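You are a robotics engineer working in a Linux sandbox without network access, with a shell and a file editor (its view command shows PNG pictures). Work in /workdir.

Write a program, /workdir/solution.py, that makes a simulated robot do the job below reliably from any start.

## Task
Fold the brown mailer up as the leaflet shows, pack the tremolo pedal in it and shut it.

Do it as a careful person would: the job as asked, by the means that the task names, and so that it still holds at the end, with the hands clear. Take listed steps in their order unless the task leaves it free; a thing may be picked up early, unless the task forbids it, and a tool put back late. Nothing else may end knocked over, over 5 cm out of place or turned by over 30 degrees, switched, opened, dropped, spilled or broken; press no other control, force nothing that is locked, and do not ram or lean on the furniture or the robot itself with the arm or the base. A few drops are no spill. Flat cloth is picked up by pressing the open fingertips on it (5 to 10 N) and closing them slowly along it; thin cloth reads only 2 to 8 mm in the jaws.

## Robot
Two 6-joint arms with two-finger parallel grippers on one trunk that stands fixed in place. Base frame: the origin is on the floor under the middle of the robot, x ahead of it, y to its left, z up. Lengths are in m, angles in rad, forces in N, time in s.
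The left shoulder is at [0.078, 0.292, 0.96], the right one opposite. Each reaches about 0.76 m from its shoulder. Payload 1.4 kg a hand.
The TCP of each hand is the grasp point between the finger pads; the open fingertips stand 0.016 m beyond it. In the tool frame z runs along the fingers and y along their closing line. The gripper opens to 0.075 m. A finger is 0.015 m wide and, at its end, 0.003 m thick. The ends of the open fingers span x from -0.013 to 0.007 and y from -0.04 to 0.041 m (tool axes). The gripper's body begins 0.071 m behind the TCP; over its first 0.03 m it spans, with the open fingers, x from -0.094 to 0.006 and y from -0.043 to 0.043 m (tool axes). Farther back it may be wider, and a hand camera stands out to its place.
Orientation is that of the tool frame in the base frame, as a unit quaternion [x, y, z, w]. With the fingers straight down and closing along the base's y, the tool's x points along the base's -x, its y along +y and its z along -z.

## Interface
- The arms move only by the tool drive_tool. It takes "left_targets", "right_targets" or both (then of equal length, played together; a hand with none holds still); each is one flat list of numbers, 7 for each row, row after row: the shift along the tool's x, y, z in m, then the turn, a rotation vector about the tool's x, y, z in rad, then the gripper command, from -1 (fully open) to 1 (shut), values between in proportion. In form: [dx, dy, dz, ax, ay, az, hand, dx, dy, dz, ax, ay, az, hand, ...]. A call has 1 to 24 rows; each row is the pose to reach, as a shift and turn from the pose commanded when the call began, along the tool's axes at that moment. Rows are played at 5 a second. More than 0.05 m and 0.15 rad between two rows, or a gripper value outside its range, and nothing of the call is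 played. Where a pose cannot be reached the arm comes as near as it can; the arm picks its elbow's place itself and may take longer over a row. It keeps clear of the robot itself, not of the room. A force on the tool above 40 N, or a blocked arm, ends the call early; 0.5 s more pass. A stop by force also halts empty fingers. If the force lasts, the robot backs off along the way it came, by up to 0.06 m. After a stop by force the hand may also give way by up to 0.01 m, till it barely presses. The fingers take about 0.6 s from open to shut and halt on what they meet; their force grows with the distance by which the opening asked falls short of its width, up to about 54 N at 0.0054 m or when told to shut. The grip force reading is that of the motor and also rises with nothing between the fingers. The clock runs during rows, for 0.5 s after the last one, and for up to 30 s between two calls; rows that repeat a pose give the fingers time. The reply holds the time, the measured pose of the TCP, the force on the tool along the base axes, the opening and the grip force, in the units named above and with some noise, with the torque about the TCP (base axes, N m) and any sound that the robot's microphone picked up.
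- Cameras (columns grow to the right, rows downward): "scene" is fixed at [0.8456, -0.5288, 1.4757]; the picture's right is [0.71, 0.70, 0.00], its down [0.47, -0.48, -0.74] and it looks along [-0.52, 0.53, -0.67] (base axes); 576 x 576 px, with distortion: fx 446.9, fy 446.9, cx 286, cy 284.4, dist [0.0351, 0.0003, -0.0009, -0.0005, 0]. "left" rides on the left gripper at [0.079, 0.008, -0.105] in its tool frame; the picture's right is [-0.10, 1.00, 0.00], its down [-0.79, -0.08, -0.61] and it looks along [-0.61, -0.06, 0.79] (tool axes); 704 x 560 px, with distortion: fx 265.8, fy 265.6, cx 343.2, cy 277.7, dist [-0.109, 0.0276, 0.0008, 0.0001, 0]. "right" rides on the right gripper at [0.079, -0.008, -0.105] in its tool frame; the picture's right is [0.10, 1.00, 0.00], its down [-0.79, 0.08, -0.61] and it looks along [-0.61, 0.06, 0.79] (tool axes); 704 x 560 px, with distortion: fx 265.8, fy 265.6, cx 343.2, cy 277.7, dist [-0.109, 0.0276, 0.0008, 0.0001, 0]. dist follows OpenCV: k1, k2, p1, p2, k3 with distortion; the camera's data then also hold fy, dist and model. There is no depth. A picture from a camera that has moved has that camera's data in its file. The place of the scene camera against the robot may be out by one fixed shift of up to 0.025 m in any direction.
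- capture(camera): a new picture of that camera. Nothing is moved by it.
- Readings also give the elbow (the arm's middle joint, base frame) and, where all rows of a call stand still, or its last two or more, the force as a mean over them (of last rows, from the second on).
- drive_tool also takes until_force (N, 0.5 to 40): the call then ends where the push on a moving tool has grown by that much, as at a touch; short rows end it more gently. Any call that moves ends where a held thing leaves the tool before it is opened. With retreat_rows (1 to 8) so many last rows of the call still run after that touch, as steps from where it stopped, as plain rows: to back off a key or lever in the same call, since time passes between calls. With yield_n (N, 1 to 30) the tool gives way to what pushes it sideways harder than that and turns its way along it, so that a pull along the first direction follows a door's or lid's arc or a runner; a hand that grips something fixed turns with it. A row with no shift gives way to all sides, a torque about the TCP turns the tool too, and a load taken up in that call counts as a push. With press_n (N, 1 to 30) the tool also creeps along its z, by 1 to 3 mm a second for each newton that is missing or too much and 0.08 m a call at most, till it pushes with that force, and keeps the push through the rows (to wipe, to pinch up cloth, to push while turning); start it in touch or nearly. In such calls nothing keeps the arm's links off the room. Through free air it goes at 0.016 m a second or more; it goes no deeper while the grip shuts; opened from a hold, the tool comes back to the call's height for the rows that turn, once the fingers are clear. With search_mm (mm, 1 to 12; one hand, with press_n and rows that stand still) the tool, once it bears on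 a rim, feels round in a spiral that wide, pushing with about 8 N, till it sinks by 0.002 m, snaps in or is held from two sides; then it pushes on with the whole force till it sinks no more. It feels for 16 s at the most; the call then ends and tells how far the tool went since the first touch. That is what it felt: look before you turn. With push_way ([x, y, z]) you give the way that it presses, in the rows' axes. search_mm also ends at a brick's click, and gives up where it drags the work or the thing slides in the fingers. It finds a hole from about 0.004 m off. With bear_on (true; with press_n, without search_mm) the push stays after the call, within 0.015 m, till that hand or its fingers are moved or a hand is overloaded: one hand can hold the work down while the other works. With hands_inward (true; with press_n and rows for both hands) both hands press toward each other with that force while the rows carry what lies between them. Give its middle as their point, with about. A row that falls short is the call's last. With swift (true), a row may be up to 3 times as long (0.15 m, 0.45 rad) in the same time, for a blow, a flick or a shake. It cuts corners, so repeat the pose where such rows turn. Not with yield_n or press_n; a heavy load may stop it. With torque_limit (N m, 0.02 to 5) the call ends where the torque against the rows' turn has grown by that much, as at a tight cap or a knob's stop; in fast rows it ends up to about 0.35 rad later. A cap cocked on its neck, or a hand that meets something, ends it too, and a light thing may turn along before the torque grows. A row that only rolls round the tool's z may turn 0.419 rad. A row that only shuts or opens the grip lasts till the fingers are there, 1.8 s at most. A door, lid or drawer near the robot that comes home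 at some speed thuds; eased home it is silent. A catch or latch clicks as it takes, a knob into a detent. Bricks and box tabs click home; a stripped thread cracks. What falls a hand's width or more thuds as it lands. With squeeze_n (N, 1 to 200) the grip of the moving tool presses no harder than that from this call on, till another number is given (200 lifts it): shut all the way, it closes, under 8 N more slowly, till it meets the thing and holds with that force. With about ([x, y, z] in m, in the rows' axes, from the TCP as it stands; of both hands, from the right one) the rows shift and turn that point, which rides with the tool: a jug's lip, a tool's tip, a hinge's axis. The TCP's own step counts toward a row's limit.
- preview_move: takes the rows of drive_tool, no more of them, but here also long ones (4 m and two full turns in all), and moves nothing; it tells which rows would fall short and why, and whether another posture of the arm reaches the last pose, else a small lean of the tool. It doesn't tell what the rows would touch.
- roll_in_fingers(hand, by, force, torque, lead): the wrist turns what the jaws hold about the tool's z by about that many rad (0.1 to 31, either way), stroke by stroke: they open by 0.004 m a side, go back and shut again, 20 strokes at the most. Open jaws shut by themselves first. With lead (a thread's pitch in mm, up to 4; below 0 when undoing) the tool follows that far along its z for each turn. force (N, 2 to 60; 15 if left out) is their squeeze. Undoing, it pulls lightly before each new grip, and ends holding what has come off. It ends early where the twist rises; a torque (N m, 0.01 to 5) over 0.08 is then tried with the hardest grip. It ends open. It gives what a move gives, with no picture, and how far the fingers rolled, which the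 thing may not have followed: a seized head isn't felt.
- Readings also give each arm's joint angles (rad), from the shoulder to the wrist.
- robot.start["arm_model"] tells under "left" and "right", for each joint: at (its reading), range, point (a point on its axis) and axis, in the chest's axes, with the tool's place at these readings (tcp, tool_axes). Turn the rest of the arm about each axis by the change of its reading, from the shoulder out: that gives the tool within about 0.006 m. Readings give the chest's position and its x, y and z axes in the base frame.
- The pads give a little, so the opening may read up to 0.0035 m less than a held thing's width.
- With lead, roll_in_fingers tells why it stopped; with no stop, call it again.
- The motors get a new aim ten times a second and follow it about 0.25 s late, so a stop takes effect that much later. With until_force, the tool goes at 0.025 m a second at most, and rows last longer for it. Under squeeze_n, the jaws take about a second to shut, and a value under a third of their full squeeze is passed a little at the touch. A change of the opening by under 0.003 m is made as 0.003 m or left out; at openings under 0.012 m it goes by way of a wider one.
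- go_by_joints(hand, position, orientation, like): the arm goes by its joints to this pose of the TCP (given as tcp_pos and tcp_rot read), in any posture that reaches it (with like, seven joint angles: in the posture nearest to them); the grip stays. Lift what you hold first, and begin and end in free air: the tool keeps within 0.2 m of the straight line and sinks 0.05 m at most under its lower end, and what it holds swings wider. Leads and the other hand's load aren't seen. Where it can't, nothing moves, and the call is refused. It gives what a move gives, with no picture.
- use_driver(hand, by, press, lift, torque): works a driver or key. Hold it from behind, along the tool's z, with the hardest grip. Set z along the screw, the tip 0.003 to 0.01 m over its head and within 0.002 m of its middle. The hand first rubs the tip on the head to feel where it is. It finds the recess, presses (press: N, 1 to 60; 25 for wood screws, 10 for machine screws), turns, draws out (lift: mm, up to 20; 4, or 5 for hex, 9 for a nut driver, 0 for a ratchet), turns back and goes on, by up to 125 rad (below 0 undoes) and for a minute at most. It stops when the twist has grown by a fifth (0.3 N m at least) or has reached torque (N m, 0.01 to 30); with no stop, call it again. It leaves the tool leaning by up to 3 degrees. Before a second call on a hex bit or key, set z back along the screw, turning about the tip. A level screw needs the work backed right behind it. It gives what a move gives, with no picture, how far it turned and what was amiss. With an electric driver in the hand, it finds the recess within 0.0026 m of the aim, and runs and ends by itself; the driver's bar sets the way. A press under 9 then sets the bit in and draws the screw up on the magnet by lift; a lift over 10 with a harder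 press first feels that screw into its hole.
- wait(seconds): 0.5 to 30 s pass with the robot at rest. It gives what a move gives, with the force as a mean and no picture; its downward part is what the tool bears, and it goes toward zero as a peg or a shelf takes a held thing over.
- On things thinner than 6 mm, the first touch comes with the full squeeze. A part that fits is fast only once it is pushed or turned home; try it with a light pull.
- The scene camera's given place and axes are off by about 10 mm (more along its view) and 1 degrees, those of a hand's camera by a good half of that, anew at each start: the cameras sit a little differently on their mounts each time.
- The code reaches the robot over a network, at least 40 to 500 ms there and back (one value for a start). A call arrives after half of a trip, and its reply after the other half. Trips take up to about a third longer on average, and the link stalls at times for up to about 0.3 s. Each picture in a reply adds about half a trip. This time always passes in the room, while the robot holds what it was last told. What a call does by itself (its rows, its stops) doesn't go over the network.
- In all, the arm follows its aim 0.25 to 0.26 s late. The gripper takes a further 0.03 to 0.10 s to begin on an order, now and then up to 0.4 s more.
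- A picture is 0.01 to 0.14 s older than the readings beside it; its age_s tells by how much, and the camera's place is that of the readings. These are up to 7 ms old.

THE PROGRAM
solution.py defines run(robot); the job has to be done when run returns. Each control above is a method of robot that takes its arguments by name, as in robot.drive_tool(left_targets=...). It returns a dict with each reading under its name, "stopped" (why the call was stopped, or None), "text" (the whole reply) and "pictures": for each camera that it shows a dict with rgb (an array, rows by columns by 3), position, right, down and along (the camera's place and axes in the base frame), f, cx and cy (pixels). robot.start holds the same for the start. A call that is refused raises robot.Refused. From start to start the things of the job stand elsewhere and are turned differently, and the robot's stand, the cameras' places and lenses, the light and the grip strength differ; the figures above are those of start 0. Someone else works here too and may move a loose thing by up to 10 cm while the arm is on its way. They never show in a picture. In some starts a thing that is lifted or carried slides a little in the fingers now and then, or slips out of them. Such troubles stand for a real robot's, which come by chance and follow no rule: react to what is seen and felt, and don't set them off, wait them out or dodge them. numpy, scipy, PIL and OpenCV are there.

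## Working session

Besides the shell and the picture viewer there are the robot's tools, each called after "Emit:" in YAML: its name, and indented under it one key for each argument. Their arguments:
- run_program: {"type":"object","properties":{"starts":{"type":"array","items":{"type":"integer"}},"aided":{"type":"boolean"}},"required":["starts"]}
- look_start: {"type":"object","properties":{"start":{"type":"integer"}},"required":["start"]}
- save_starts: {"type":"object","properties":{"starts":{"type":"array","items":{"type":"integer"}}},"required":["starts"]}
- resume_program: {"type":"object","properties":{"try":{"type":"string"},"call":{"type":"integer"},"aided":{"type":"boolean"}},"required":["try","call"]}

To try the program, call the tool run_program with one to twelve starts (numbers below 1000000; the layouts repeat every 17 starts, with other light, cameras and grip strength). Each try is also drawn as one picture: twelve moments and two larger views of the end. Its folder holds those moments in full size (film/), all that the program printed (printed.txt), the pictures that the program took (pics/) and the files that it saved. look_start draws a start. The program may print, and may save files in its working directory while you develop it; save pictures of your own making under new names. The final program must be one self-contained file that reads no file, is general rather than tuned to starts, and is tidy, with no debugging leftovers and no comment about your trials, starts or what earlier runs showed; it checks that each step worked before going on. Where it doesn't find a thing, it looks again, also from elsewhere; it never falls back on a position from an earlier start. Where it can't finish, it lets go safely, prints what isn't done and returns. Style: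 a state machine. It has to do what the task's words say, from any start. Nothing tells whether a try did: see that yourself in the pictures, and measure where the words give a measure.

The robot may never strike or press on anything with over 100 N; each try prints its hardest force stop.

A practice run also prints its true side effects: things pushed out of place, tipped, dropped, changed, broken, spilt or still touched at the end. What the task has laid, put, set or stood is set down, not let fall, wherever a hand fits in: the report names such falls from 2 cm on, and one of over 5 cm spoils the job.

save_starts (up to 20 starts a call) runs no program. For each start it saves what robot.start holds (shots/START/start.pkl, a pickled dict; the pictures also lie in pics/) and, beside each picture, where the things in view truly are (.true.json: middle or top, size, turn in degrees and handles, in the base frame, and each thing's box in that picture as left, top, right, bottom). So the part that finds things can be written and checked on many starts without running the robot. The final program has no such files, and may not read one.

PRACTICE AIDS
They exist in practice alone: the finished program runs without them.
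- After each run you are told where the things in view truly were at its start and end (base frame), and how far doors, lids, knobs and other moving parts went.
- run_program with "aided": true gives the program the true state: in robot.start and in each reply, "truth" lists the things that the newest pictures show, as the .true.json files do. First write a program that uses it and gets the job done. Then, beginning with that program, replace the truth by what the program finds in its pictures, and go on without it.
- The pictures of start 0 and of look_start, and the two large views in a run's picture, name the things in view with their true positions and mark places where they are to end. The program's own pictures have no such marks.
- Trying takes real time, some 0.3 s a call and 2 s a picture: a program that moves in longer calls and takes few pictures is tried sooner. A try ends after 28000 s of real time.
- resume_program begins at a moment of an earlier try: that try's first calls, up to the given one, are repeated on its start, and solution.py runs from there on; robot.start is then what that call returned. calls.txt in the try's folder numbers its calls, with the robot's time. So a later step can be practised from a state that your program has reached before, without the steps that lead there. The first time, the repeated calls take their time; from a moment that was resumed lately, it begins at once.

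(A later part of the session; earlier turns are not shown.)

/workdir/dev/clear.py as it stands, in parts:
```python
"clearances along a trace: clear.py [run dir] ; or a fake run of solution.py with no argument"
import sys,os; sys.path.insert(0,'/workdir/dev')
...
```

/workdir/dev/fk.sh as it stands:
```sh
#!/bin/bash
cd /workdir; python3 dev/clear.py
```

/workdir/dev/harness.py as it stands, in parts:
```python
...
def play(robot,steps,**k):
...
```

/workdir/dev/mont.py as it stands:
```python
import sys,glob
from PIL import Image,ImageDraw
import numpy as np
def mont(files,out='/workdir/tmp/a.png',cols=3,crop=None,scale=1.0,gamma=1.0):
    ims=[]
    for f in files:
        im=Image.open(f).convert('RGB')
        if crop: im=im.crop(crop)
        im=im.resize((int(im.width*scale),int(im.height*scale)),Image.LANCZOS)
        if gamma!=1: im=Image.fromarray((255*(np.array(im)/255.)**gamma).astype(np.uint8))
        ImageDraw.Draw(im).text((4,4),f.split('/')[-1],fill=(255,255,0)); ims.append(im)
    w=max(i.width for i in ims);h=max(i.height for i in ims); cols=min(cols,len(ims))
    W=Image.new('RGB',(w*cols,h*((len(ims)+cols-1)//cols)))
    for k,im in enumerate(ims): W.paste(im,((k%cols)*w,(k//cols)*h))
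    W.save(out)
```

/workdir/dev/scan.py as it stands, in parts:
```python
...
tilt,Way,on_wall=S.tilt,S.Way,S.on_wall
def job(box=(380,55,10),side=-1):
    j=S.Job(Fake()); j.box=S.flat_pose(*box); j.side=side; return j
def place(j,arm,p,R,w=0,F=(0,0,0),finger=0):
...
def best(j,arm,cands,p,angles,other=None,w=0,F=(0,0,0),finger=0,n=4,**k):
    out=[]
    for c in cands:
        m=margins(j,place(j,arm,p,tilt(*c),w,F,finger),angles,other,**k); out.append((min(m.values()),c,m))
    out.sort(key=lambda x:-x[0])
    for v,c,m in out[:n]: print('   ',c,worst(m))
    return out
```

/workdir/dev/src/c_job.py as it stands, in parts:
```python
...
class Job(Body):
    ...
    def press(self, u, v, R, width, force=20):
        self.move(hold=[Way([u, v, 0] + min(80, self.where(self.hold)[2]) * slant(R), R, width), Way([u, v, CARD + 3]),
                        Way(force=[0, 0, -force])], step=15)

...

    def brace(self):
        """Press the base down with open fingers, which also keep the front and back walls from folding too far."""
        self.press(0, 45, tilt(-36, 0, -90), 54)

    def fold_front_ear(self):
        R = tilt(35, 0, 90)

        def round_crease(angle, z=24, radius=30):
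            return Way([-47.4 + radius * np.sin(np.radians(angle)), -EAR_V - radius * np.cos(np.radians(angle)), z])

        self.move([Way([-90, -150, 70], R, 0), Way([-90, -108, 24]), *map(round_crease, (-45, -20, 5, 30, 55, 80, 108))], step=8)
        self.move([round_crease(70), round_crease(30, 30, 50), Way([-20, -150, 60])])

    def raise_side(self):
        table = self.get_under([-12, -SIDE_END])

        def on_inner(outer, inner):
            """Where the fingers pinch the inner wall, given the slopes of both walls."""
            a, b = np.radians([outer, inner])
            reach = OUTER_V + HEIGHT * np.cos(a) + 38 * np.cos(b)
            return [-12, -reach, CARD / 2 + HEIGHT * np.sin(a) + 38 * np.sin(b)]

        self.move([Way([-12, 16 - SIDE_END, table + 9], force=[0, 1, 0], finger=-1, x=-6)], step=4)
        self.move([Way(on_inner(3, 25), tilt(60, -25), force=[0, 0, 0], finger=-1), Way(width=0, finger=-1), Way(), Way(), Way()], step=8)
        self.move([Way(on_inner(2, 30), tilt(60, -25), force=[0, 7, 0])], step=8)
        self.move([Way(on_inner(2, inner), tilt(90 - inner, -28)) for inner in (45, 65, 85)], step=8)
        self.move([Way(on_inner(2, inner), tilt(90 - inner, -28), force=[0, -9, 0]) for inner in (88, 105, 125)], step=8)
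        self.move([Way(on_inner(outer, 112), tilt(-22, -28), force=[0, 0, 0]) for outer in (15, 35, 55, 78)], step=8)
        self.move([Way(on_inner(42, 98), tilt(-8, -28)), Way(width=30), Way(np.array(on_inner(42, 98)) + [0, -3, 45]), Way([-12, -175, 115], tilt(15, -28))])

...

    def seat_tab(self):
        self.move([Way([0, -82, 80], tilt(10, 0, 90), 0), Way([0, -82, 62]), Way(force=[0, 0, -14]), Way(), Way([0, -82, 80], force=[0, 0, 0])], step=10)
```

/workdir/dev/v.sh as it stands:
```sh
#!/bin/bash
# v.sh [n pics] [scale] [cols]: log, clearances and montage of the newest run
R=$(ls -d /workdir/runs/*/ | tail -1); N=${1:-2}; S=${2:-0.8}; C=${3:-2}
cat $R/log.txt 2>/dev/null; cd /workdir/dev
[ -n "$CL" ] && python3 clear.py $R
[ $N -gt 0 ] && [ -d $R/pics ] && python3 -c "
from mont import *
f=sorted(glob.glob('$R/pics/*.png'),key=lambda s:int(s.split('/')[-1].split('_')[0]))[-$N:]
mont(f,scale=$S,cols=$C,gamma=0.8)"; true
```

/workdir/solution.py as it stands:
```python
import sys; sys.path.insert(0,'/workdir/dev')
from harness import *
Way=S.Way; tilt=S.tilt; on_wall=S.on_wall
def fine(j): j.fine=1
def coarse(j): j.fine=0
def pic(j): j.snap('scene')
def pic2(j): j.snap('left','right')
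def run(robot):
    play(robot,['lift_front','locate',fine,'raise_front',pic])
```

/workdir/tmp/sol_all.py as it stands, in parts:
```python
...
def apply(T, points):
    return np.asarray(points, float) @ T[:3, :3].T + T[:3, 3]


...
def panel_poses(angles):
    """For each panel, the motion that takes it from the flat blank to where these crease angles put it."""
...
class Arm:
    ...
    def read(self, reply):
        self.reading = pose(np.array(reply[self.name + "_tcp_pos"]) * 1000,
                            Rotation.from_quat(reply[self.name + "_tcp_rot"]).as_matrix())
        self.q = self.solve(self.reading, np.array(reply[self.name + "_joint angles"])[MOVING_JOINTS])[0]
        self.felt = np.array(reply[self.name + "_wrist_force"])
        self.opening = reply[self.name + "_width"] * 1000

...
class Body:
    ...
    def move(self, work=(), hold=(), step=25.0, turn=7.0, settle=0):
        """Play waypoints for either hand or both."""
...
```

Emit:
resume_program:
  try: "042_start15"
  call: 19
  aided: true

```text
start 15: the program ran to its end; ended at 127 s after 29 calls; force stops 0; side effects: none; picture: runs/048_start15/film.png
truly, at the start (base frame, m): brown mailer middle [0.38, 0.055, 0.741], turned -80.0 degrees; tremolo pedal middle [0.605, -0.161, 0.756], turned 73.0 degrees; brown mailer inside top [0.384, 0.055, 0.743], turned -80.0 degrees; brown mailer left front ear middle [0.29, 0.141, 0.741], turned to -0.0 degrees (shut 90.0, open 0.0); brown mailer left outer wall middle [0.361, 0.166, 0.741], turned to -0.0 degrees (shut 90.0, open 0.0); brown mailer front wall middle [0.306, 0.042, 0.741], turned to 0.0 degrees (shut 90.0, open 0.0); brown mailer right front ear middle [0.324, -0.056, 0.741], turned to -0.0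 degrees (shut 90.0, open 0.0); brown mailer left wall top middle [0.355, 0.198, 0.741], turned to -0.0 degrees (shut 90.0, open 0.0); brown mailer right inner wall middle [0.41, -0.119, 0.741], turned to -0.0 degrees (shut 90.0, open 0.0); brown mailer right wall top middle [0.404, -0.088, 0.741], turned to -0.0 degrees (shut 90.0, open 0.0); brown mailer right outer wall middle [0.399, -0.056, 0.741], turned to -0.0 degrees (shut 90.0, open 0.0); brown mailer left inner wall middle [0.35, 0.229, 0.741], turned to -0.0 degrees (shut 90.0, open 0.0); brown mailer left back ear middle [0.436, 0.166, 0.741], turned to 0.0 degrees (shut 90.0, open 0.0); brown mailer back wall middle [0.454, 0.068, 0.741], turned to -0.0 degrees (shut 90.0, open 0.0); brown mailer right back ear middle [0.469, -0.031, 0.741], turned to 0.0 degrees (shut 90.0, open 0.0); brown mailer left lid wing middle [0.511, 0.172, 0.741], turned to 0.0 degrees (shut 90.0, open 0.0)
truly, at the end (base frame, m): brown mailer middle [0.388, 0.055, 0.741], turned -84.0 degrees; tremolo pedal middle [0.605, -0.161, 0.756], turned 73.0 degrees; brown mailer inside top [0.392, 0.055, 0.743], turned -84.0 degrees; brown mailer right front ear middle [0.347, -0.05, 0.769], turned to -6.2 degrees (shut 90.0, open 0.0); brown mailer left lid wing middle [0.451, 0.153, 0.841], turned to 24.4 degrees (shut 90.0, open 0.0); brown mailer left front ear middle [0.327, 0.149, 0.769], turned to -6.2 degrees (shut 90.0, open 0.0); brown mailer front wall middle [0.339, 0.05, 0.77], turned to 84.3 degrees (shut 90.0, open 0.0); brown mailer left back ear middle [0.434, 0.16, 0.767], turned to -1.3 degrees (shut 90.0, open 0.0); brown mailer lid middle [0.469, 0.063, 0.839], turned to 0.0 degrees (shut 90.0, open 0.0);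 brown mailer left outer wall middle [0.377, 0.167, 0.742], turned to 0.1 degrees (shut 90.0, open 0.0); brown mailer back wall middle [0.444, 0.06, 0.769], turned to 70.5 degrees (shut 90.0, open 0.0); brown mailer left wall top middle [0.373, 0.199, 0.742], turned to -0.0 degrees (shut 90.0, open 0.0); brown mailer right outer wall middle [0.4, -0.057, 0.742], turned to 0.1 degrees (shut 90.0, open 0.0); brown mailer tuck flap middle [0.492, 0.065, 0.905], turned to -0.0 degrees (shut 90.0, open 0.0); brown mailer right wall top middle [0.403, -0.089, 0.742], turned to -0.0 degrees (shut 90.0, open 0.0); brown mailer left inner wall middle [0.37, 0.23, 0.742], turned to -0.0 degrees (shut 90.0, open 0.0)
truly, parts that move: brown mailer left front ear turns from 90 (shut) to 0 (open) degrees: -0 at the start, -17.9 to -0 on the way, -6.2 at the end; brown mailer left outer wall turns from 90 (shut) to 0 (open) degrees: -0 at the start, -0 to 0.1 on the way, 0.1 at the end; brown mailer front wall turns from 90 (shut) to 0 (open) degrees: 0 at the start, 0 to 142.7 on the way, 84.3 at the end; brown mailer right front ear turns from 90 (shut) to 0 (open) degrees: -0 at the start, -17.9 to 0.1 on the way, -6.2 at the end; brown mailer left wall top turns from 90 (shut) to 0 (open) degrees: -0 at the start, -0 to -0 on the way, -0 at the end; brown mailer right inner wall turns from 90 (shut) to 0 (open) degrees: -0 at the start, -0 to -0 on the way, -0 at the end; brown mailer right wall top turns from 90 (shut) to 0 (open) degrees: -0 at the start, -0 to -0 on the way, -0 at the end; brown mailer right outer wall turns from 90 (shut) to 0 (open) degrees: -0 at the start, -0 to 0.7 on the way, 0.1 at the end
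```

```bash
cd /workdir; CL=1 dev/v.sh 1 1 1
```

```text
20 lift_front: R[-111,-41,65] F[0,-1,1] w36 L[40,13,182] F[-1,1,-1] w0 
21 lift_front: L[141,15,156] F[-2,2,0] w0 box[1,0,0,12,11] B70
22 lift_front: R[-86,-44,30] F[0,0,1] w12 box[3,0,0,13,11] 
23 lift_front: L[-8,130,180] F[1,0,1] w0 box[3,0,0,13,11] 
24 lift_front: R[-85,-45,31] F[0,2,4] w3 box[-5,-1,-1,0,0] F46
25 lift_front: R[-35,-42,43] F[0,-1,9] w2 box[3,3,0,0,0] F101
26 lift_front: R[-90,-41,73] F[0,1,-1] w36 box[3,3,0,0,0] F50
== lift_front call 27 t=92 F50 B70 lw24
== locate call 28 t=93 F50 B70 lw24
29 raise_fron: L[-1,69,101] F[0,0,1] w0 lbe-1 rbe-1 L0
30 press: L[13,43,-1] F[0,1,26] w0 
31 raise_fron: R[-91,-39,22] F[0,0,1] w0 L[14,44,0] F[-1,-1,24] w0 
32 raise_fron: R[-84,-38,33] F[0,1,1] w0 
33 raise_fron: R[-69,-38,46] F[-1,1,-3] w0 F68
34 raise_fron: R[-56,-38,55] F[-2,0,0] w0 F83
35 raise_fron: R[-45,-38,56] F[-3,0,-1] w0 F95
36 raise_fron: R[-34,-40,52] F[-3,0,1] w0 F108
37 raise_fron: R[-24,-40,48] F[-3,-1,3] w0 F120
38 raise_fron: R[-14,-40,42] F[-1,1,1] w0 F132
39 raise_fron: R[-9,-40,34] F[-7,-2,8] w0 lfe-14 F142 rfe-14
41 raise_fron: R[-27,-37,49] F[-2,0,0] w0 lfe-6 F118 rfe-6
42 raise_fron: R[-51,-38,48] F[-1,0,0] w0 F91
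43 raise_fron: R[-68,-38,45] F[1,0,-1] w0 F84
44 raise_fron: R[-85,-60,81] F[-1,2,-2] w0 
45 raise_fron: L[14,42,0] F[-1,1,25] w0 
46 let_go: L[-1,58,84] F[1,-1,-1] w0 
== raise_front call 47 t=127 lfe-6 F84 rfe-6 B70 lw24
21 lift_front l.f-11~T 0
22 lift_front l.f-11~T 0
24 lift_front r.f10~F 0
25 lift_front r.f10~F 0
32 raise_fron r.f-10~F 1
34 raise_fron cmd L.plate R.f10 15
35 raise_fron cmd L.plate R.f10 13
36 raise_fron cmd L.plate R.f10 14; r.f-10~F 1
37 raise_fron r.f10~F 0
38 raise_fron r.f10~F 0
39 raise_fron r.f10~F 0
41 raise_fron r.f-10~F 1
42 raise_fron r.f-10~F 0
```

```bash
cd /workdir; cat > tmp/s1.py <<'E'
import sys; sys.path.insert(0,'/workdir/dev')
from scan import *
for side in (-1,1):
    j=job((388,55,6),side); A={'back':80,'front':84,('wing',1):25}
    print('SIDE',side,'brace'); 
    best(j,j.hold,itertools.product((-24,-30,-36),(-6,0),(-90,),(0,)),[0,40,3],A,w=50,F=[0,0,-20],n=3,free=40)
    H=place(j,j.hold,[0,40,3],tilt(-30,-3,-90),50,[0,0,-20])
    for end,key in ((1,'back ear'),(-1,'front ear')):
      for a in (0,110):
        T=S.panel_poses({**A,(key,side):a})[key,side]
        p=S.apply(T,[end*70,side*108,-8 if a==0 else -2])*[1,-side,1]
        print(key,a,p.round())
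        best(j,j.work,itertools.product((35,50,62),(0,),(0,90,120,150,180),(-20,0,20)),p,{**A,(key,side):a},H,n=4,skip=[(key,side)] if a else [])
E
python3 tmp/s1.py
```

```text
SIDE -1 brace
    (-24, 0, -90, 0) f11~lw 2 f-11~F 2
    (-24, -6, -90, 0) f-11~F -2 f-11~lfe -1
    (-30, -6, -90, 0) f-11~F -2 f-11~lfe -2
back ear 0 [  60. -108.   23.]
    (50, 0, 0, 20) j4 0 f10~rbe 5
    (35, 0, 0, -20) f10~rbe -2 plate~rw -2
    (35, 0, 0, 0) f10~rbe -2 plate~rw -2
    (35, 0, 0, 20) f10~rbe -2 plate~rw -2
back ear 110 [ 23. -74.  29.]
    (35, 0, 150, -20) plate~rw 18 plate~rfe 21
    (50, 0, 120, -20) plate~rw 16 plate~rfe 19
    (50, 0, 150, -20) plate~rfe 12 f11~F 15
    (62, 0, 0, -20) plate~rw 9 plate~ri 20
front ear 0 [ -58. -108.   24.]
    (50, 0, 120, -20) f-10~rfe 14 table 27
    (62, 0, 150, -20) f-10~rfe 10 elbow 18
    (35, 0, 120, -20) f-10~rfe 7 f-11~F 22
    (50, 0, 150, -20) f-10~rfe 6 elbow 26
front ear 110 [-22. -74.  28.]
    (50, 0, 90, 0) f11~F 20 table 24
    (35, 0, 90, 0) f11~F 18 hands 28
    (62, 0, 0, -20) f11~F 18 plate~ri 18
    (50, 0, 90, 20) plate~rw 17 cam~ri 22
SIDE 1 brace
    (-36, 0, -90, 0) m5~T -1 plate~rfe -1
    (-24, 0, -90, 0) m5~T -2 f11~F 2
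    (-24, -6, -90, 0) f11~F -2 f11~rfe -1
back ear 0 [  60. -108.   23.]
    (50, 0, 0, 20) f-10~lbe 5 plate~lw 24
    (62, 0, 0, 20) leaflet -2 f-10~lbe 9
    (35, 0, 0, -20) f10~lbe -2 plate~lw 2
    (35, 0, 0, 0) f10~lbe -2 plate~lw 5
back ear 110 [ 23. -74.  29.]
    (62, 0, 0, -20) plate~lw 7 plate~li 20
    (35, 0, 150, -20) f11~lw 5 plate~lfe 21
    (50, 0, 150, -20) plate~lw 4 plate~lfe 12
    (62, 0, 120, -20) table 1 cam~li 8
front ear 0 [ -58. -108.   24.]
    (50, 0, 120, -20) elbow 8 j3 11
    (35, 0, 120, -20) f10~lfe 7 f11~F 22
    (35, 0, 150, -20) f10~lfe -0 elbow 15
    (50, 0, 150, -20) body -2 elbow 1
front ear 110 [-22. -74.  28.]
    (50, 0, 90, 0) plate~lw 19 f-11~F 20
    (35, 0, 90, 0) f-11~F 18 plate~lw 18
    (62, 0, 0, -20) f-11~F 18 plate~li 18
    (50, 0, 90, -20) f-11~F 14 table 24
```

```bash
cd /workdir; python3 - <<'E'
s=open('dev/src/c_job.py').read()
a=s.index('    def brace'); b=s.index('    def raise_side')
s=s[:a]+'''    def brace(self):
        """Press the base down with open fingers, which also keep the front and back walls from folding too far."""
        self.move(hold=[Way([0, 75, 100], tilt(-28, -2, -90), 46)])
        self.press(0, 42, tilt(-28, -2, -90), 46, 24)

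    def fold_ear(self, end):
        def round_crease(angle, R=None, z=24, radius=30):
            a = np.radians(angle)
            return Way([end * (WALL_U + 1 - radius * np.sin(a)), -EAR_V - radius * np.cos(a), z], R)

        behind = end * (WALL_U + 20 + 36 / np.tan(np.radians(self.angles["back" if end > 0 else "front"])))
        if end > 0:
            first, last = tilt(57), tilt(62, -8, 0, -18)
            self.move([Way([0, -160, 70], first, 0), Way([behind, -150, 35])])
        else:
            first = last = tilt(38, 0, 90)
            self.move([Way([0, -150, 80], first, 0), Way([behind, -140, 60])])
        self.move([Way([behind, -108, 24]), round_crease(-20), round_crease(5), round_crease(30), round_crease(55, last), round_crease(80),
                   round_crease(100), round_crease(118), Way(), Way(), Way()], step=8)
        self.move([round_crease(70), round_crease(40, None, 30, 50), Way([0, -150, 60])])

'''+s[b:]
open('dev/src/c_job.py','w').write(s)
s=open('solution.py').read()
s=s[:s.index('def run')]+"def run(robot):\n    play(robot,['locate','brace',fine,('fold_ear',-1),('fold_ear',1),pic,coarse,'raise_side',pic])\n"
open('solution.py','w').write(s)
E
dev/fk.sh
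```

```text
47 raise_side L.cyl R.m5 2; cmd L.m6 R.m5 9
48 raise_side L.m6 R.m5 4; L.m4 R.m5 2; cmd L.m4 R.m5 10
```

Emit:
resume_program:
  try: "048_start15"
  call: 47
  aided: true

```text
start 15: the program ran to its end; ended at 202 s after 51 calls; force stops 0; side effects: pedal box is still touched; picture: runs/049_start15/film.png
truly, at the start (base frame, m): brown mailer middle [0.38, 0.055, 0.741], turned -80.0 degrees; tremolo pedal middle [0.605, -0.161, 0.756], turned 73.0 degrees; brown mailer inside top [0.384, 0.055, 0.743], turned -80.0 degrees; brown mailer left front ear middle [0.29, 0.141, 0.741], turned to -0.0 degrees (shut 90.0, open 0.0); brown mailer left outer wall middle [0.361, 0.166, 0.741], turned to -0.0 degrees (shut 90.0, open 0.0); brown mailer front wall middle [0.306, 0.042, 0.741], turned to 0.0 degrees (shut 90.0, open 0.0); brown mailer right front ear middle [0.324, -0.056, 0.741], turned to -0.0 degrees (shut 90.0, open 0.0); brown mailer left wall top middle [0.355, 0.198, 0.741], turned to -0.0 degrees (shut 90.0, open 0.0); brown mailer right inner wall middle [0.41, -0.119, 0.741], turned to -0.0 degrees (shut 90.0, open 0.0); brown mailer right wall top middle [0.404, -0.088, 0.741], turned to -0.0 degrees (shut 90.0, open 0.0); brown mailer right outer wall middle [0.399, -0.056, 0.741], turned to -0.0 degrees (shut 90.0, open 0.0); brown mailer left inner wall middle [0.35, 0.229, 0.741], turned to -0.0 degrees (shut 90.0, open 0.0); brown mailer left back ear middle [0.436, 0.166, 0.741], turned to 0.0 degrees (shut 90.0, open 0.0); brown mailer back wall middle [0.454, 0.068, 0.741], turned to -0.0 degrees (shut 90.0, open 0.0); brown mailer right back ear middle [0.469, -0.031, 0.741], turned to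 0.0 degrees (shut 90.0, open 0.0); brown mailer left lid wing middle [0.511, 0.172, 0.741], turned to 0.0 degrees (shut 90.0, open 0.0)
truly, at the end (base frame, m): brown mailer middle [0.387, 0.054, 0.741], turned -84.0 degrees; tremolo pedal middle [0.605, -0.161, 0.756], turned 73.0 degrees; brown mailer inside top [0.391, 0.054, 0.743], turned -84.0 degrees; brown mailer left outer wall middle [0.376, 0.166, 0.742], turned to 1.0 degrees (shut 90.0, open 0.0); brown mailer left front ear middle [0.322, 0.148, 0.767], turned to -6.1 degrees (shut 90.0, open 0.0); brown mailer front wall middle [0.334, 0.048, 0.769], turned to 74.8 degrees (shut 90.0, open 0.0); brown mailer left back ear middle [0.435, 0.159, 0.766], turned to -1.2 degrees (shut 90.0, open 0.0); brown mailer right inner wall middle [0.401, -0.082, 0.809], turned to 19.4 degrees (shut 90.0, open 0.0); brown mailer back wall middle [0.445, 0.059, 0.768], turned to 66.2 degrees (shut 90.0, open 0.0); brown mailer left wall top middle [0.373, 0.198, 0.743], turned to -0.1 degrees (shut 90.0, open 0.0); brown mailer right wall top middle [0.4, -0.078, 0.778], turned to 29.6 degrees (shut 90.0, open 0.0); brown mailer left lid wing middle [0.458, 0.152, 0.839], turned to 24.3 degrees (shut 90.0, open 0.0); brown mailer left inner wall middle [0.37, 0.229, 0.743], turned to -0.0 degrees (shut 90.0, open 0.0); brown mailer lid middle [0.475, 0.062, 0.836], turned to -0.2 degrees (shut 90.0, open 0.0); brown mailer right outer wall middle [0.398, -0.053, 0.758], turned to 35.3 degrees (shut 90.0, open 0.0); brown mailer right front ear middle [0.36, -0.037, 0.773], turned to 68.8 degrees (shut 90.0, open 0.0)
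truly, parts that move: brown mailer left front ear turns from 90 (shut) to 0 (open) degrees: -0 at the start, -17.9 to -0 on the way, -6.1 at the end; brown mailer left outer wall turns from 90 (shut) to 0 (open) degrees: -0 at the start, -0 to 1.3 on the way, 1 at the end; brown mailer front wall turns from 90 (shut) to 0 (open) degrees: 0 at the start, 0 to 142.7 on the way, 74.8 at the end; brown mailer right front ear turns from 90 (shut) to 0 (open) degrees: -0 at the start, -17.9 to 125.3 on the way, 68.8 at the end; brown mailer left wall top turns from 90 (shut) to 0 (open) degrees: -0 at the start, -0.1 to -0 on the way, -0.1 at the end; brown mailer right inner wall turns from 90 (shut) to 0 (open) degrees: -0 at the start, -0 to 51.6 on the way, 19.4 at the end; brown mailer right wall top turns from 90 (shut) to 0 (open) degrees: -0 at the start, -0 to 68.8 on the way, 29.6 at the end; brown mailer right outer wall turns from 90 (shut) to 0 (open) degrees: -0 at the start, -0 to 76.7 on the way, 35.3 at the end
```

```bash
cd /workdir; CL=1 dev/v.sh 2 1 2
```

```text
== locate call 48 t=128 lfe-6 F84 rfe-6 B70 lw24
49 brace: L[1,76,101] F[-1,1,0] w46 
50 press: L[-7,48,1] F[2,0,26] w46 
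== brace call 51 t=134 lfe-6 F84 rfe-6 B70 lw24
52 fold_ear: R[0,-151,80] F[-2,1,0] w0 
53 fold_ear: R[-71,-140,59] F[1,0,0] w0 
54 fold_ear: R[-72,-109,24] F[-1,1,0] w0 
55 fold_ear: R[-59,-108,25] F[-2,-1,1] w0 rfe-4
56 fold_ear: R[-50,-110,25] F[-4,-2,2] w0 F86 rfe10
57 fold_ear: R[-41,-106,25] F[-3,0,2] w0 rfe34
58 fold_ear: R[-30,-98,24] F[-2,-1,0] w0 rfe62
59 fold_ear: R[-24,-88,24] F[-2,-2,0] w0 rfe84
60 fold_ear: R[-23,-79,24] F[-1,-2,2] w0 rfe107
61 fold_ear: R[-24,-70,23] F[0,-2,1] w0 rfe125
62 fold_ear: R[-24,-70,23] F[0,-1,1] w0 
63 fold_ear: R[-24,-70,23] F[0,-1,1] w0 
64 fold_ear: R[-24,-70,23] F[-1,-2,0] w0 
65 fold_ear: R[-20,-91,22] F[1,0,-1] w0 F84 rfe82
66 fold_ear: R[-14,-120,29] F[1,1,0] w0 rfe69
67 fold_ear: R[-1,-151,59] F[0,0,-1] w0 
== fold_ear[-1] call 68 t=154 lfe-6 F83 rfe69 B70 lw24
69 fold_ear: R[0,-161,70] F[-1,1,0] w0 
70 fold_ear: R[80,-153,35] F[-3,1,-1] w0 
71 fold_ear: R[80,-108,26] F[1,0,0] w0 
72 fold_ear: R[58,-109,23] F[2,-1,-1] w0 B74 rbe7
73 fold_ear: R[48,-110,24] F[3,-1,-1] w0 B78 rbe18
74 fold_ear: R[35,-108,23] F[3,-2,-1] w0 rbe38
75 fold_ear: R[25,-100,22] F[2,0,-2] w0 rbe60
76 fold_ear: R[18,-88,22] F[1,-1,-1] w0 rbe82
77 fold_ear: R[17,-77,23] F[0,-1,0] w0 B77 rbe99
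78 fold_ear: R[19,-67,24] F[-1,-1,1] w0 B74 rbe113
79 fold_ear: R[20,-67,24] F[-2,-2,1] w0 
80 fold_ear: R[20,-67,24] F[-1,0,1] w0 
81 fold_ear: R[20,-67,24] F[-1,-1,2] w0 
82 fold_ear: R[22,-91,23] F[0,1,-2] w0 rbe78
83 fold_ear: R[17,-120,28] F[0,0,-1] w0 rbe62
84 fold_ear: R[2,-153,58] F[0,0,-2] w0 
== fold_ear[1] call 85 t=174 lfe-6 F83 rfe69 B74 rbe62 lw24
87 get_under: R[-12,-212,8] F[1,0,0] w40 
88 get_under: R[-12,-211,-3] F[0,-1,4] w40 
89 get_under: R[-15,-199,10] F[-1,-2,1] w40 ro5
90 raise_side: R[-14,-188,7] F[0,-1,0] w40 ri3 rt4
91 raise_side: R[-13,-174,23] F[0,3,0] w2 ri11 rt10 ro8
92 raise_side: R[-15,-170,26] F[-1,-2,0] w2 
93 raise_side: R[-13,-141,43] F[-4,-6,1] w2 ri8 rt69
94 raise_side: R[-14,-131,38] F[-3,2,0] w2 ri52 rt64
95 raise_side: R[-14,-85,93] F[-3,-2,-5] w2 box[-1,-1,0,1,2] F75 rfe85 ri12 rt19 ro77 B66 rbe83
96 raise_side: R[-13,-183,112] F[1,2,0] w30 rfe69 ri19 rt30 ro35
== raise_side call 97 t=202 lfe-6 F75 rfe69 ri19 rt30 ro35 B66 rbe83 lw24
55 fold_ear r.f-10~rfe 0
56 fold_ear l.f-11~F 2; l.f-11~lfe 2; r.f10~rfe 0
57 fold_ear l.f-11~F 2; l.f-11~lfe 2; r.f10~rfe 0
58 fold_ear l.f-11~F 2; l.f-11~lfe 2; r.f10~rfe 0
59 fold_ear l.f-11~F 2; l.f-11~lfe 2; r.f10~rfe 0
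60 fold_ear l.f-11~F 2; l.f-11~lfe 2; r.f10~rfe 0
61 fold_ear l.f-11~F 2; l.f-11~lfe 2; r.f10~rfe 0
62 fold_ear l.f-11~F 2; l.f-11~lfe 2; r.f10~rfe 0
63 fold_ear l.f-11~F 2; l.f-11~lfe 2; r.f10~rfe 0
64 fold_ear l.f-11~F 2; l.f-11~lfe 2; r.f10~rfe 0
65 fold_ear r.f10~rfe 0
72 fold_ear r.f10~rbe 0
73 fold_ear r.f10~rbe 0
74 fold_ear r.f10~rbe 0
75 fold_ear r.f10~rbe 0
76 fold_ear r.f10~rbe 0
77 fold_ear r.f10~rbe 0
78 fold_ear r.f10~rbe 0
79 fold_ear r.f10~rbe 0
80 fold_ear r.f10~rbe 0
81 fold_ear r.f10~rbe 0
82 fold_ear r.f10~rbe 0
88 get_under r.f10~ri 0
90 raise_side r.f-10~ri 0
91 raise_side r.f10~ri 0
92 raise_side r.f10~ri 0
93 raise_side r.f10~ri 0
94 raise_side L.cyl R.m5 11; L.m6 R.m5 1; cmd L.m6 R.m5 2; r.plate~F 2; r.f11~rfe 0; r.f-10~ri 0
95 raise_side L.cyl R.m5 3; L.m4 R.m5 1; cmd L.m4 R.m5 3; r.f-10~ri 0
```

View /workdir/tmp/a.png

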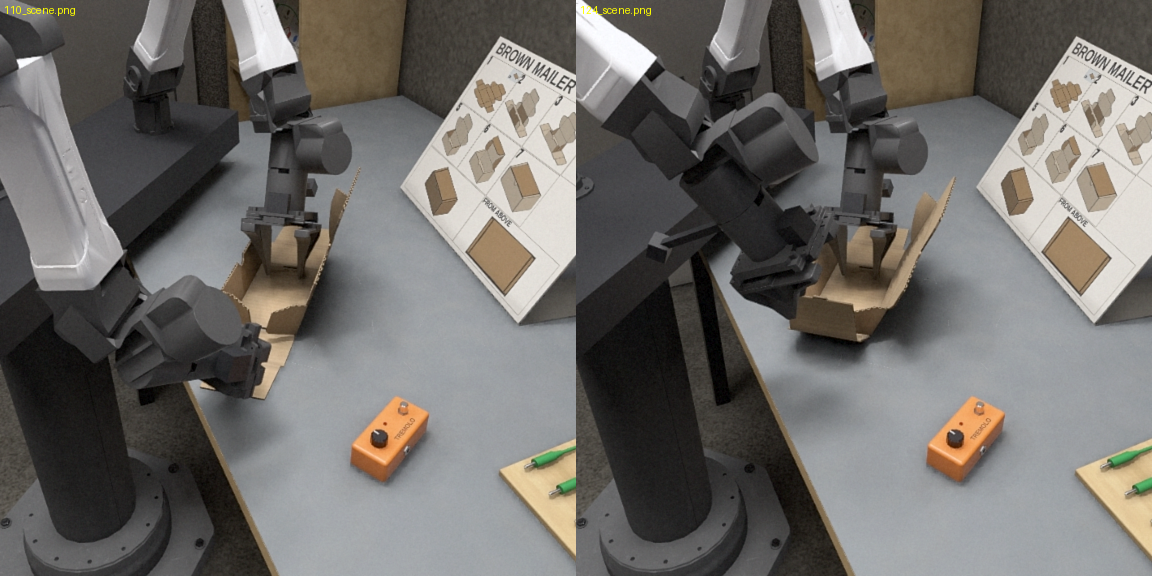

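```bash
cd /workdir; python3 - <<'E'
s=open('dev/src/c_job.py').read()
s=s.replace('''        self.move(hold=[Way([0, 75, 100], tilt(-28, -2, -90), 46)])
        self.press(0, 42, tilt(-28, -2, -90), 46, 24)''','''        self.move(hold=[Way([0, 85, 100], tilt(-35, -2, -90), 36)])
        self.press(1, 45, tilt(-35, -2, -90), 36, 24)''')
s=s.replace("round_crease(100), round_crease(118), Way(), Way(), Way()]","round_crease(100), round_crease(112), Way(), Way(), Way()]")
s=s.replace("    def seat_tab(self):",'''    def square_walls(self):
        self.move([Way([-20, -110, 95], tilt(38, 0, 90), 0), Way([-82, -75, 75]), Way([-78, -62, 42]), Way([-53, -62, 42], force=[1.5, 0, 0]), Way(),
                   Way([-72, -70, 50], force=[0, 0, 0]), Way([-60, -130, 80])], step=10)
        self.move([Way([20, -140, 60], tilt(60)), Way([85, -120, 34], tilt(67)), Way([82, -74, 30])], step=15)
        self.move([Way([54, -74, 30], force=[-1.5, 0, 0]), Way(), Way([68, -76, 30], force=[0, 0, 0]), Way([68, -125, 36]), Way([0, -140, 80], tilt(45))], step=8)

    def seat_tab(self):''')
open('dev/src/c_job.py','w').write(s)
s=open('solution.py').read()
s=s[:s.index('def run')]+"def run(robot):\n    play(robot,['brace',('fold_ear',-1),('fold_ear',1),'raise_side','locate',fine,'roll_side',pic,'square_walls',pic,'seat_tab',pic])\n"
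open('solution.py','w').write(s)
E
sed -i "s/play(robot,\['brace'/play(robot,['locate','brace'/" solution.py; dev/fk.sh
```

```text
21 raise_side L.cyl R.m5 6
```

Emit:
resume_program:
  try: "048_start15"
  call: 47
  aided: true

```text
start 15: the program ran to its end; ended at 279 s after 116 calls; force stops 0; side effects: pedal box is still touched; picture: runs/050_start15/film.png
truly, at the start (base frame, m): brown mailer middle [0.38, 0.055, 0.741], turned -80.0 degrees; tremolo pedal middle [0.605, -0.161, 0.756], turned 73.0 degrees; brown mailer inside top [0.384, 0.055, 0.743], turned -80.0 degrees; brown mailer left front ear middle [0.29, 0.141, 0.741], turned to -0.0 degrees (shut 90.0, open 0.0); brown mailer left outer wall middle [0.361, 0.166, 0.741], turned to -0.0 degrees (shut 90.0, open 0.0); brown mailer front wall middle [0.306, 0.042, 0.741], turned to 0.0 degrees (shut 90.0, open 0.0); brown mailer right front ear middle [0.324, -0.056, 0.741], turned to -0.0 degrees (shut 90.0, open 0.0); brown mailer left wall top middle [0.355, 0.198, 0.741], turned to -0.0 degrees (shut 90.0, open 0.0); brown mailer right inner wall middle [0.41, -0.119, 0.741], turned to -0.0 degrees (shut 90.0, open 0.0); brown mailer right wall top middle [0.404, -0.088, 0.741], turned to -0.0 degrees (shut 90.0, open 0.0); brown mailer right outer wall middle [0.399, -0.056, 0.741], turned to -0.0 degrees (shut 90.0, open 0.0); brown mailer left inner wall middle [0.35, 0.229, 0.741], turned to -0.0 degrees (shut 90.0, open 0.0); brown mailer left back ear middle [0.436, 0.166, 0.741], turned to 0.0 degrees (shut 90.0, open 0.0); brown mailer back wall middle [0.454, 0.068, 0.741], turned to -0.0 degrees (shut 90.0, open 0.0); brown mailer right back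 ear middle [0.469, -0.031, 0.741], turned to 0.0 degrees (shut 90.0, open 0.0); brown mailer left lid wing middle [0.511, 0.172, 0.741], turned to 0.0 degrees (shut 90.0, open 0.0)
truly, at the end (base frame, m): brown mailer middle [0.387, 0.053, 0.741], turned -84.0 degrees; tremolo pedal middle [0.605, -0.161, 0.756], turned 73.0 degrees; brown mailer inside top [0.391, 0.053, 0.743], turned -84.0 degrees; brown mailer right inner wall middle [0.398, -0.057, 0.798], turned to 63.3 degrees (shut 90.0, open 0.0); brown mailer left outer wall middle [0.376, 0.165, 0.742], turned to 0.5 degrees (shut 90.0, open 0.0); brown mailer left front ear middle [0.325, 0.147, 0.768], turned to -6.8 degrees (shut 90.0, open 0.0); brown mailer right front ear middle [0.364, -0.036, 0.771], turned to 71.1 degrees (shut 90.0, open 0.0); brown mailer left back ear middle [0.431, 0.158, 0.768], turned to -1.1 degrees (shut 90.0, open 0.0); brown mailer right back ear middle [0.432, -0.032, 0.773], turned to 62.8 degrees (shut 90.0, open 0.0); brown mailer right wall top middle [0.4, -0.079, 0.777], turned to 45.1 degrees (shut 90.0, open 0.0); brown mailer front wall middle [0.337, 0.048, 0.77], turned to 81.4 degrees (shut 90.0, open 0.0); brown mailer right lid wing middle [0.47, -0.032, 0.84], turned to -1.1 degrees (shut 90.0, open 0.0); brown mailer back wall middle [0.441, 0.058, 0.77], turned to 74.8 degrees (shut 90.0, open 0.0); brown mailer right outer wall middle [0.398, -0.054, 0.758], turned to 33.9 degrees (shut 90.0, open 0.0); brown mailer left wall top middle [0.373, 0.197, 0.742], turned to -0.1 degrees (shut 90.0, open 0.0); brown mailer left lid wing middle [0.444, 0.15, 0.843], turned to 24.2 degrees (shut 90.0, open 0.0)
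truly, parts that move: brown mailer left front ear turns from 90 (shut) to 0 (open) degrees: -0 at the start, -7.5 to -0 on the way, -6.8 at the end; brown mailer left outer wall turns from 90 (shut) to 0 (open) degrees: -0 at the start, -0 to 0.6 on the way, 0.5 at the end; brown mailer front wall turns from 90 (shut) to 0 (open) degrees: 0 at the start, 0 to 91.9 on the way, 81.4 at the end; brown mailer right front ear turns from 90 (shut) to 0 (open) degrees: -0 at the start, -6.2 to 125 on the way, 71.1 at the end; brown mailer left wall top turns from 90 (shut) to 0 (open) degrees: -0 at the start, -0.1 to -0 on the way, -0.1 at the end; brown mailer right inner wall turns from 90 (shut) to 0 (open) degrees: -0 at the start, -0 to 109 on the way, 63.3 at the end; brown mailer right wall top turns from 90 (shut) to 0 (open) degrees: -0 at the start, -0 to 87.5 on the way, 45.1 at the end; brown mailer right outer wall turns from 90 (shut) to 0 (open) degrees: -0 at the start, -0 to 90.1 on the way, 33.9 at the end
```

```bash
cd /workdir; CL=1 dev/v.sh 3 0.8 3 | grep -v "fold_ear r\.\|fold_ear l\.f"
```

```text
== locate call 48 t=128 lfe-6 F84 rfe-6 B70 lw24
49 brace: L[0,85,101] F[-1,1,0] w36 
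50 press: L[-7,51,0] F[1,2,27] w36 
== brace call 51 t=135 lfe-6 F84 rfe-6 B70 lw24
52 fold_ear: R[0,-151,81] F[-1,0,0] w0 
53 fold_ear: R[-72,-141,61] F[1,1,0] w0 
54 fold_ear: R[-71,-108,25] F[-1,0,1] w0 
55 fold_ear: R[-58,-109,25] F[-1,0,1] w0 rfe-3
56 fold_ear: R[-48,-110,25] F[-3,1,2] w0 F92 rfe5
57 fold_ear: R[-39,-107,24] F[-3,0,2] w0 rfe27
58 fold_ear: R[-30,-99,24] F[-3,-1,0] w0 lfe-8 rfe55
59 fold_ear: R[-25,-89,23] F[-2,-2,1] w0 rfe83
60 fold_ear: R[-25,-80,23] F[-2,-3,1] w0 rfe111
61 fold_ear: R[-23,-73,22] F[-1,-3,1] w0 rfe125
62 fold_ear: R[-23,-73,22] F[-1,-2,1] w0 
63 fold_ear: R[-23,-73,22] F[-1,-2,1] w0 
64 fold_ear: R[-23,-73,22] F[0,-3,0] w0 
65 fold_ear: R[-21,-92,23] F[1,0,0] w0 F87 rfe79
66 fold_ear: R[-15,-119,29] F[1,0,-2] w0 F84 rfe69
67 fold_ear: R[-1,-152,58] F[-1,1,0] w0 
== fold_ear[-1] call 68 t=154 lfe-7 F84 rfe69 B70 lw24
69 fold_ear: R[0,-162,69] F[0,1,1] w0 
70 fold_ear: R[81,-151,35] F[-2,1,1] w0 
71 fold_ear: R[80,-110,27] F[-1,0,0] w0 
72 fold_ear: R[58,-110,23] F[2,0,-1] w0 B74 rbe6
73 fold_ear: R[48,-111,23] F[3,-1,0] w0 B81 rbe16
74 fold_ear: R[35,-108,22] F[2,0,-2] w0 rbe37
75 fold_ear: R[24,-100,23] F[1,-1,0] w0 rbe61
76 fold_ear: R[18,-87,22] F[0,-1,-1] w0 rbe84
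77 fold_ear: R[17,-77,23] F[0,-1,1] w0 B77 rbe99
78 fold_ear: R[20,-70,24] F[-1,-1,1] w0 B75 rbe110
79 fold_ear: R[19,-70,24] F[-1,-1,0] w0 
80 fold_ear: R[20,-70,24] F[-1,0,1] w0 
81 fold_ear: R[20,-70,24] F[-1,-1,2] w0 
82 fold_ear: R[22,-92,22] F[0,1,-2] w0 rbe77
83 fold_ear: R[18,-120,29] F[1,0,-2] w0 rbe60
84 fold_ear: R[1,-151,59] F[1,0,-1] w0 
== fold_ear[1] call 85 t=174 lfe-7 F84 rfe69 B75 rbe60 lw24
86 get_under: R[-11,-210,31] F[0,0,0] w40 
87 get_under: R[-12,-210,8] F[0,0,1] w40 
88 get_under: R[-12,-211,-3] F[0,0,6] w40 
89 get_under: R[-13,-207,-3] F[-1,-4,5] w40 
90 get_under: R[-13,-204,-2] F[2,-5,6] w40 
91 get_under: R[-13,-204,-2] F[2,-4,6] w40 
92 get_under: R[-13,-201,-2] F[0,-4,-1] w40 
93 get_under: R[-13,-201,5] F[-1,-4,-2] w40 ro2
94 get_under: R[-13,-201,7] F[1,-4,-1] w40 ri2 rt2
95 get_under: R[-13,-201,8] F[0,-3,1] w40 ro3
96 get_under: R[-14,-199,11] F[0,0,0] w40 ri2 rt3 ro6
97 raise_side: R[-14,-189,7] F[-1,-1,0] w40 
98 raise_side: R[-13,-178,18] F[0,0,0] w40 ri5 rt6 ro11
99 raise_side: R[-12,-174,22] F[0,3,1] w2 ri12 rt10 ro7
100 raise_side: R[-12,-174,22] F[-1,2,1] w2 
101 raise_side: R[-12,-174,22] F[0,2,0] w2 
102 raise_side: R[-12,-174,22] F[-1,3,0] w2 
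103 raise_side: R[-14,-171,25] F[1,-2,0] w2 ri10 ro9
104 raise_side: R[-15,-164,34] F[1,-6,1] w2 box[0,-2,0,0,0] ri13 rt21 ro10
105 raise_side: R[-14,-154,40] F[-3,-7,1] w2 ri11 rt44 ro9
106 raise_side: R[-13,-141,43] F[-1,-6,1] w2 ri8 rt68
107 raise_side: R[-13,-149,41] F[0,5,0] w2 box[0,-2,0,0,0] ri16 rt65 ro7
108 raise_side: R[-13,-140,40] F[0,4,0] w2 box[0,-2,0,0,0] ri34
109 raise_side: R[-14,-129,41] F[-4,3,2] w2 box[0,-2,0,0,0] ri52 rt60 ro12
110 raise_side: R[-13,-129,50] F[1,-1,-2] w2 box[0,-2,0,0,0] ri37 rt59 ro17
111 raise_side: R[-13,-120,68] F[0,0,-1] w2 box[0,-2,0,0,0] F80 rfe71 ri30 rt46 ro36 B72 rbe62
112 raise_side: R[-13,-103,82] F[-2,-2,-3] w2 box[0,-2,0,0,0] F75 rfe78 ri21 rt32 ro58 B65 rbe73
113 raise_side: R[-14,-81,91] F[-3,-2,-4] w2 box[0,-2,0,0,1] rfe86 ri12 rt20 ro80 rbe84
114 raise_side: R[-13,-122,76] F[3,2,0] w2 box[0,-2,0,0,0] rfe71 ri22 rt31 ro45 rbe63
115 raise_side: R[-14,-122,76] F[1,0,0] w30 box[0,-2,0,0,0] rfe69 ro37 rbe60
116 raise_side: R[-13,-123,120] F[0,0,-1] w30 box[0,-2,0,0,0] 
117 raise_side: R[-13,-175,115] F[2,1,0] w30 box[0,-2,0,0,0] 
== raise_side call 118 t=216 lfe-7 F75 rfe69 ri22 rt31 ro37 B65 rbe60 lw24
== locate call 119 t=217 lfe-7 F75 rfe69 ri22 rt31 ro37 B65 rbe60 lw24
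120 roll_side: R[-2,-191,30] F[1,0,1] w66 
121 roll_side: R[-3,-135,21] F[0,-1,2] w66 F73 rfe72 ri34 rt53 ro50 B64 rbe67
122 roll_side: R[-2,-105,32] F[1,0,-1] w66 rfe79 rt51 ro64 rbe75
123 roll_side: R[-2,-90,35] F[-1,-3,0] w66 rfe85 ri29 rt42 ro79 rbe84
124 roll_side: R[-2,-48,80] F[1,-1,-2] w60 rfe86 ri30 rt47 ro82 rbe85
125 roll_side: R[-1,-40,63] F[1,-1,1] w52 rfe88 ri38 rt60 ro86 rbe88
126 roll_side: R[0,-38,48] F[0,0,2] w46 rfe89 ri45 rt68 ro89 rbe89
127 roll_side: R[0,-43,32] F[-1,0,1] w40 ri49 rt85
128 roll_side: R[0,-53,20] F[-1,0,2] w30 ri66 rt88
129 roll_side: R[1,-64,19] F[0,-2,8] w20 F72 rfe91 ri82 rt83 ro90
   !! stopped in row 1 (right hand): the held thing left the tool; the commanded pose is now the measured one
131 roll_side: R[1,-69,16] F[1,0,3] w15 rfe89 ri101 rt72
132 roll_side: R[0,-74,14] F[-2,-1,1] w11 ri108 rt70
   !! stopped in row 1 (right hand): the held thing left the tool; the commanded pose is now the measured one
134 roll_side: R[0,-80,14] F[-1,0,-1] w10 rt71
135 roll_side: R[0,-80,14] F[-1,0,0] w10 
136 roll_side: R[-1,-80,14] F[-1,-1,1] w30 rt70
137 roll_side: R[-11,-82,87] F[0,0,-1] w30 
== roll_side call 138 t=240 lfe-7 F72 rfe89 ri109 rt70 ro90 B64 rbe89 lw24
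140 square_wal: R[-19,-111,95] F[-1,0,1] w0 rfe71 rt45 ro49 rbe65
141 square_wal: R[-82,-76,75] F[1,0,-1] w0 
142 square_wal: R[-79,-62,42] F[0,0,1] w0 
143 square_wal: R[-51,-62,43] F[-3,-1,1] w0 F92 rfe86 ro43 rbe61
144 square_wal: R[-51,-62,43] F[-2,0,3] w0 
145 square_wal: R[-70,-70,50] F[1,1,-1] w0 F84 rfe78
146 square_wal: R[-60,-131,78] F[-1,0,-1] w0 
147 square_wal: R[20,-141,60] F[-1,1,1] w0 
148 square_wal: R[86,-121,33] F[-2,1,0] w0 
149 square_wal: R[81,-74,28] F[1,0,0] w0 
150 square_wal: R[56,-75,30] F[6,0,0] w0 rfe74 ro34 B81 rbe70
151 square_wal: R[56,-75,30] F[5,-1,-1] w0 
152 square_wal: R[67,-76,30] F[-2,1,1] w0 F82 ro36 B77 rbe67
153 square_wal: R[69,-125,36] F[-2,0,1] w0 
154 square_wal: R[0,-141,80] F[1,-1,0] w0 
== square_walls call 155 t=269 lfe-7 F82 rfe74 ri109 rt45 ro36 B77 rbe67 lw24
157 seat_tab: R[-2,-82,78] F[-1,1,-1] w0 B76 rbe66
158 seat_tab: R[-1,-81,64] F[-1,-1,2] w0 rfe71 ro32 rbe62
159 seat_tab: R[-2,-82,60] F[2,0,17] w0 
160 seat_tab: R[-2,-82,60] F[0,0,14] w0 
161 seat_tab: R[-1,-82,78] F[0,0,-2] w0 F81 ro34 B75
== seat_tab call 162 t=278 lfe-7 F81 rfe71 ri109 rt45 ro34 B75 rbe63 lw24
73 fold_ear l.plate~lw 2; r.f10~rbe 0
74 fold_ear l.plate~lw 2; r.f10~rbe 0
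75 fold_ear l.plate~lw 2; r.f10~rbe 0
76 fold_ear l.plate~lw 2; r.f10~rbe 0
88 get_under r.f10~ri 0
89 get_under r.f-10~ri 0
90 get_under r.f-10~ri 0
91 get_under r.f-10~ri 0
92 get_under r.f-10~ri 0
93 get_under r.f-10~ri 0
94 get_under r.f-10~ri 0
95 get_under r.f-10~ri 0
97 raise_side r.f-10~ri 0
98 raise_side r.f-10~ri 0
99 raise_side r.f10~ri 0
100 raise_side r.f10~ri 0
101 raise_side r.f10~ri 0
102 raise_side r.f10~ri 0
103 raise_side r.f10~ri 0
104 raise_side r.f10~ri 0
105 raise_side r.f10~ri 0
106 raise_side r.f10~ri 0
107 raise_side r.f-10~ri 0
108 raise_side r.f-10~ri 0
109 raise_side L.cyl R.m5 2; r.plate~F 1; r.f11~rfe 0; r.f-11~ri 0
110 raise_side r.f-10~ri 0
111 raise_side r.f-10~ri 0
112 raise_side r.f-10~ri 0
113 raise_side L.m4 R.m5 9; r.f-10~ri 0
114 raise_side r.f-10~ri 0
115 raise_side r.f-10~ri 0
121 roll_side r.f10~ri 0
122 roll_side r.f10~ri 0
123 roll_side r.f-10~ro 0; r.f10~ri 0
124 roll_side r.f-10~ro 0; r.f10~ri 0
125 roll_side r.f-10~ro 0; r.f10~ri 0
126 roll_side r.f-10~ro 1; r.f10~ri 0
127 roll_side r.f-10~ro 0; r.f-10~rt 2; r.f10~ri 0
128 roll_side r.f-10~ro 0; r.f-10~rt 1; r.f10~ri 0
129 roll_side r.f-10~ro 0; r.f-10~rt 1; r.f10~ri 0
131 roll_side r.f-11~ro 0; r.f-11~rt 1; r.f10~ri 0
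132 roll_side r.f-11~ro 0; r.f-11~rt 0; r.f10~ri 0
134 roll_side r.f-11~ro 0; r.f-11~rt 0; r.f10~ri 0
135 roll_side r.f-11~ro 0; r.f-11~rt 0; r.f10~ri 0
143 square_wal r.f-10~F 0; r.f-10~rfe 0
144 square_wal r.f-10~F 0; r.f-10~rfe 0
149 square_wal r.plate~rw 2
150 square_wal l.plate~lw 1; r.f10~B 0; r.f10~rbe 0; r.plate~rw 3; r.f-11~ro 1; r.f-11~rt 0; r.f-11~ri 0
151 square_wal l.plate~lw 1; r.f10~B 0; r.f10~rbe 0; r.plate~rw 3; r.f-11~ro 1; r.f-11~rt 0; r.f-11~ri 0
```

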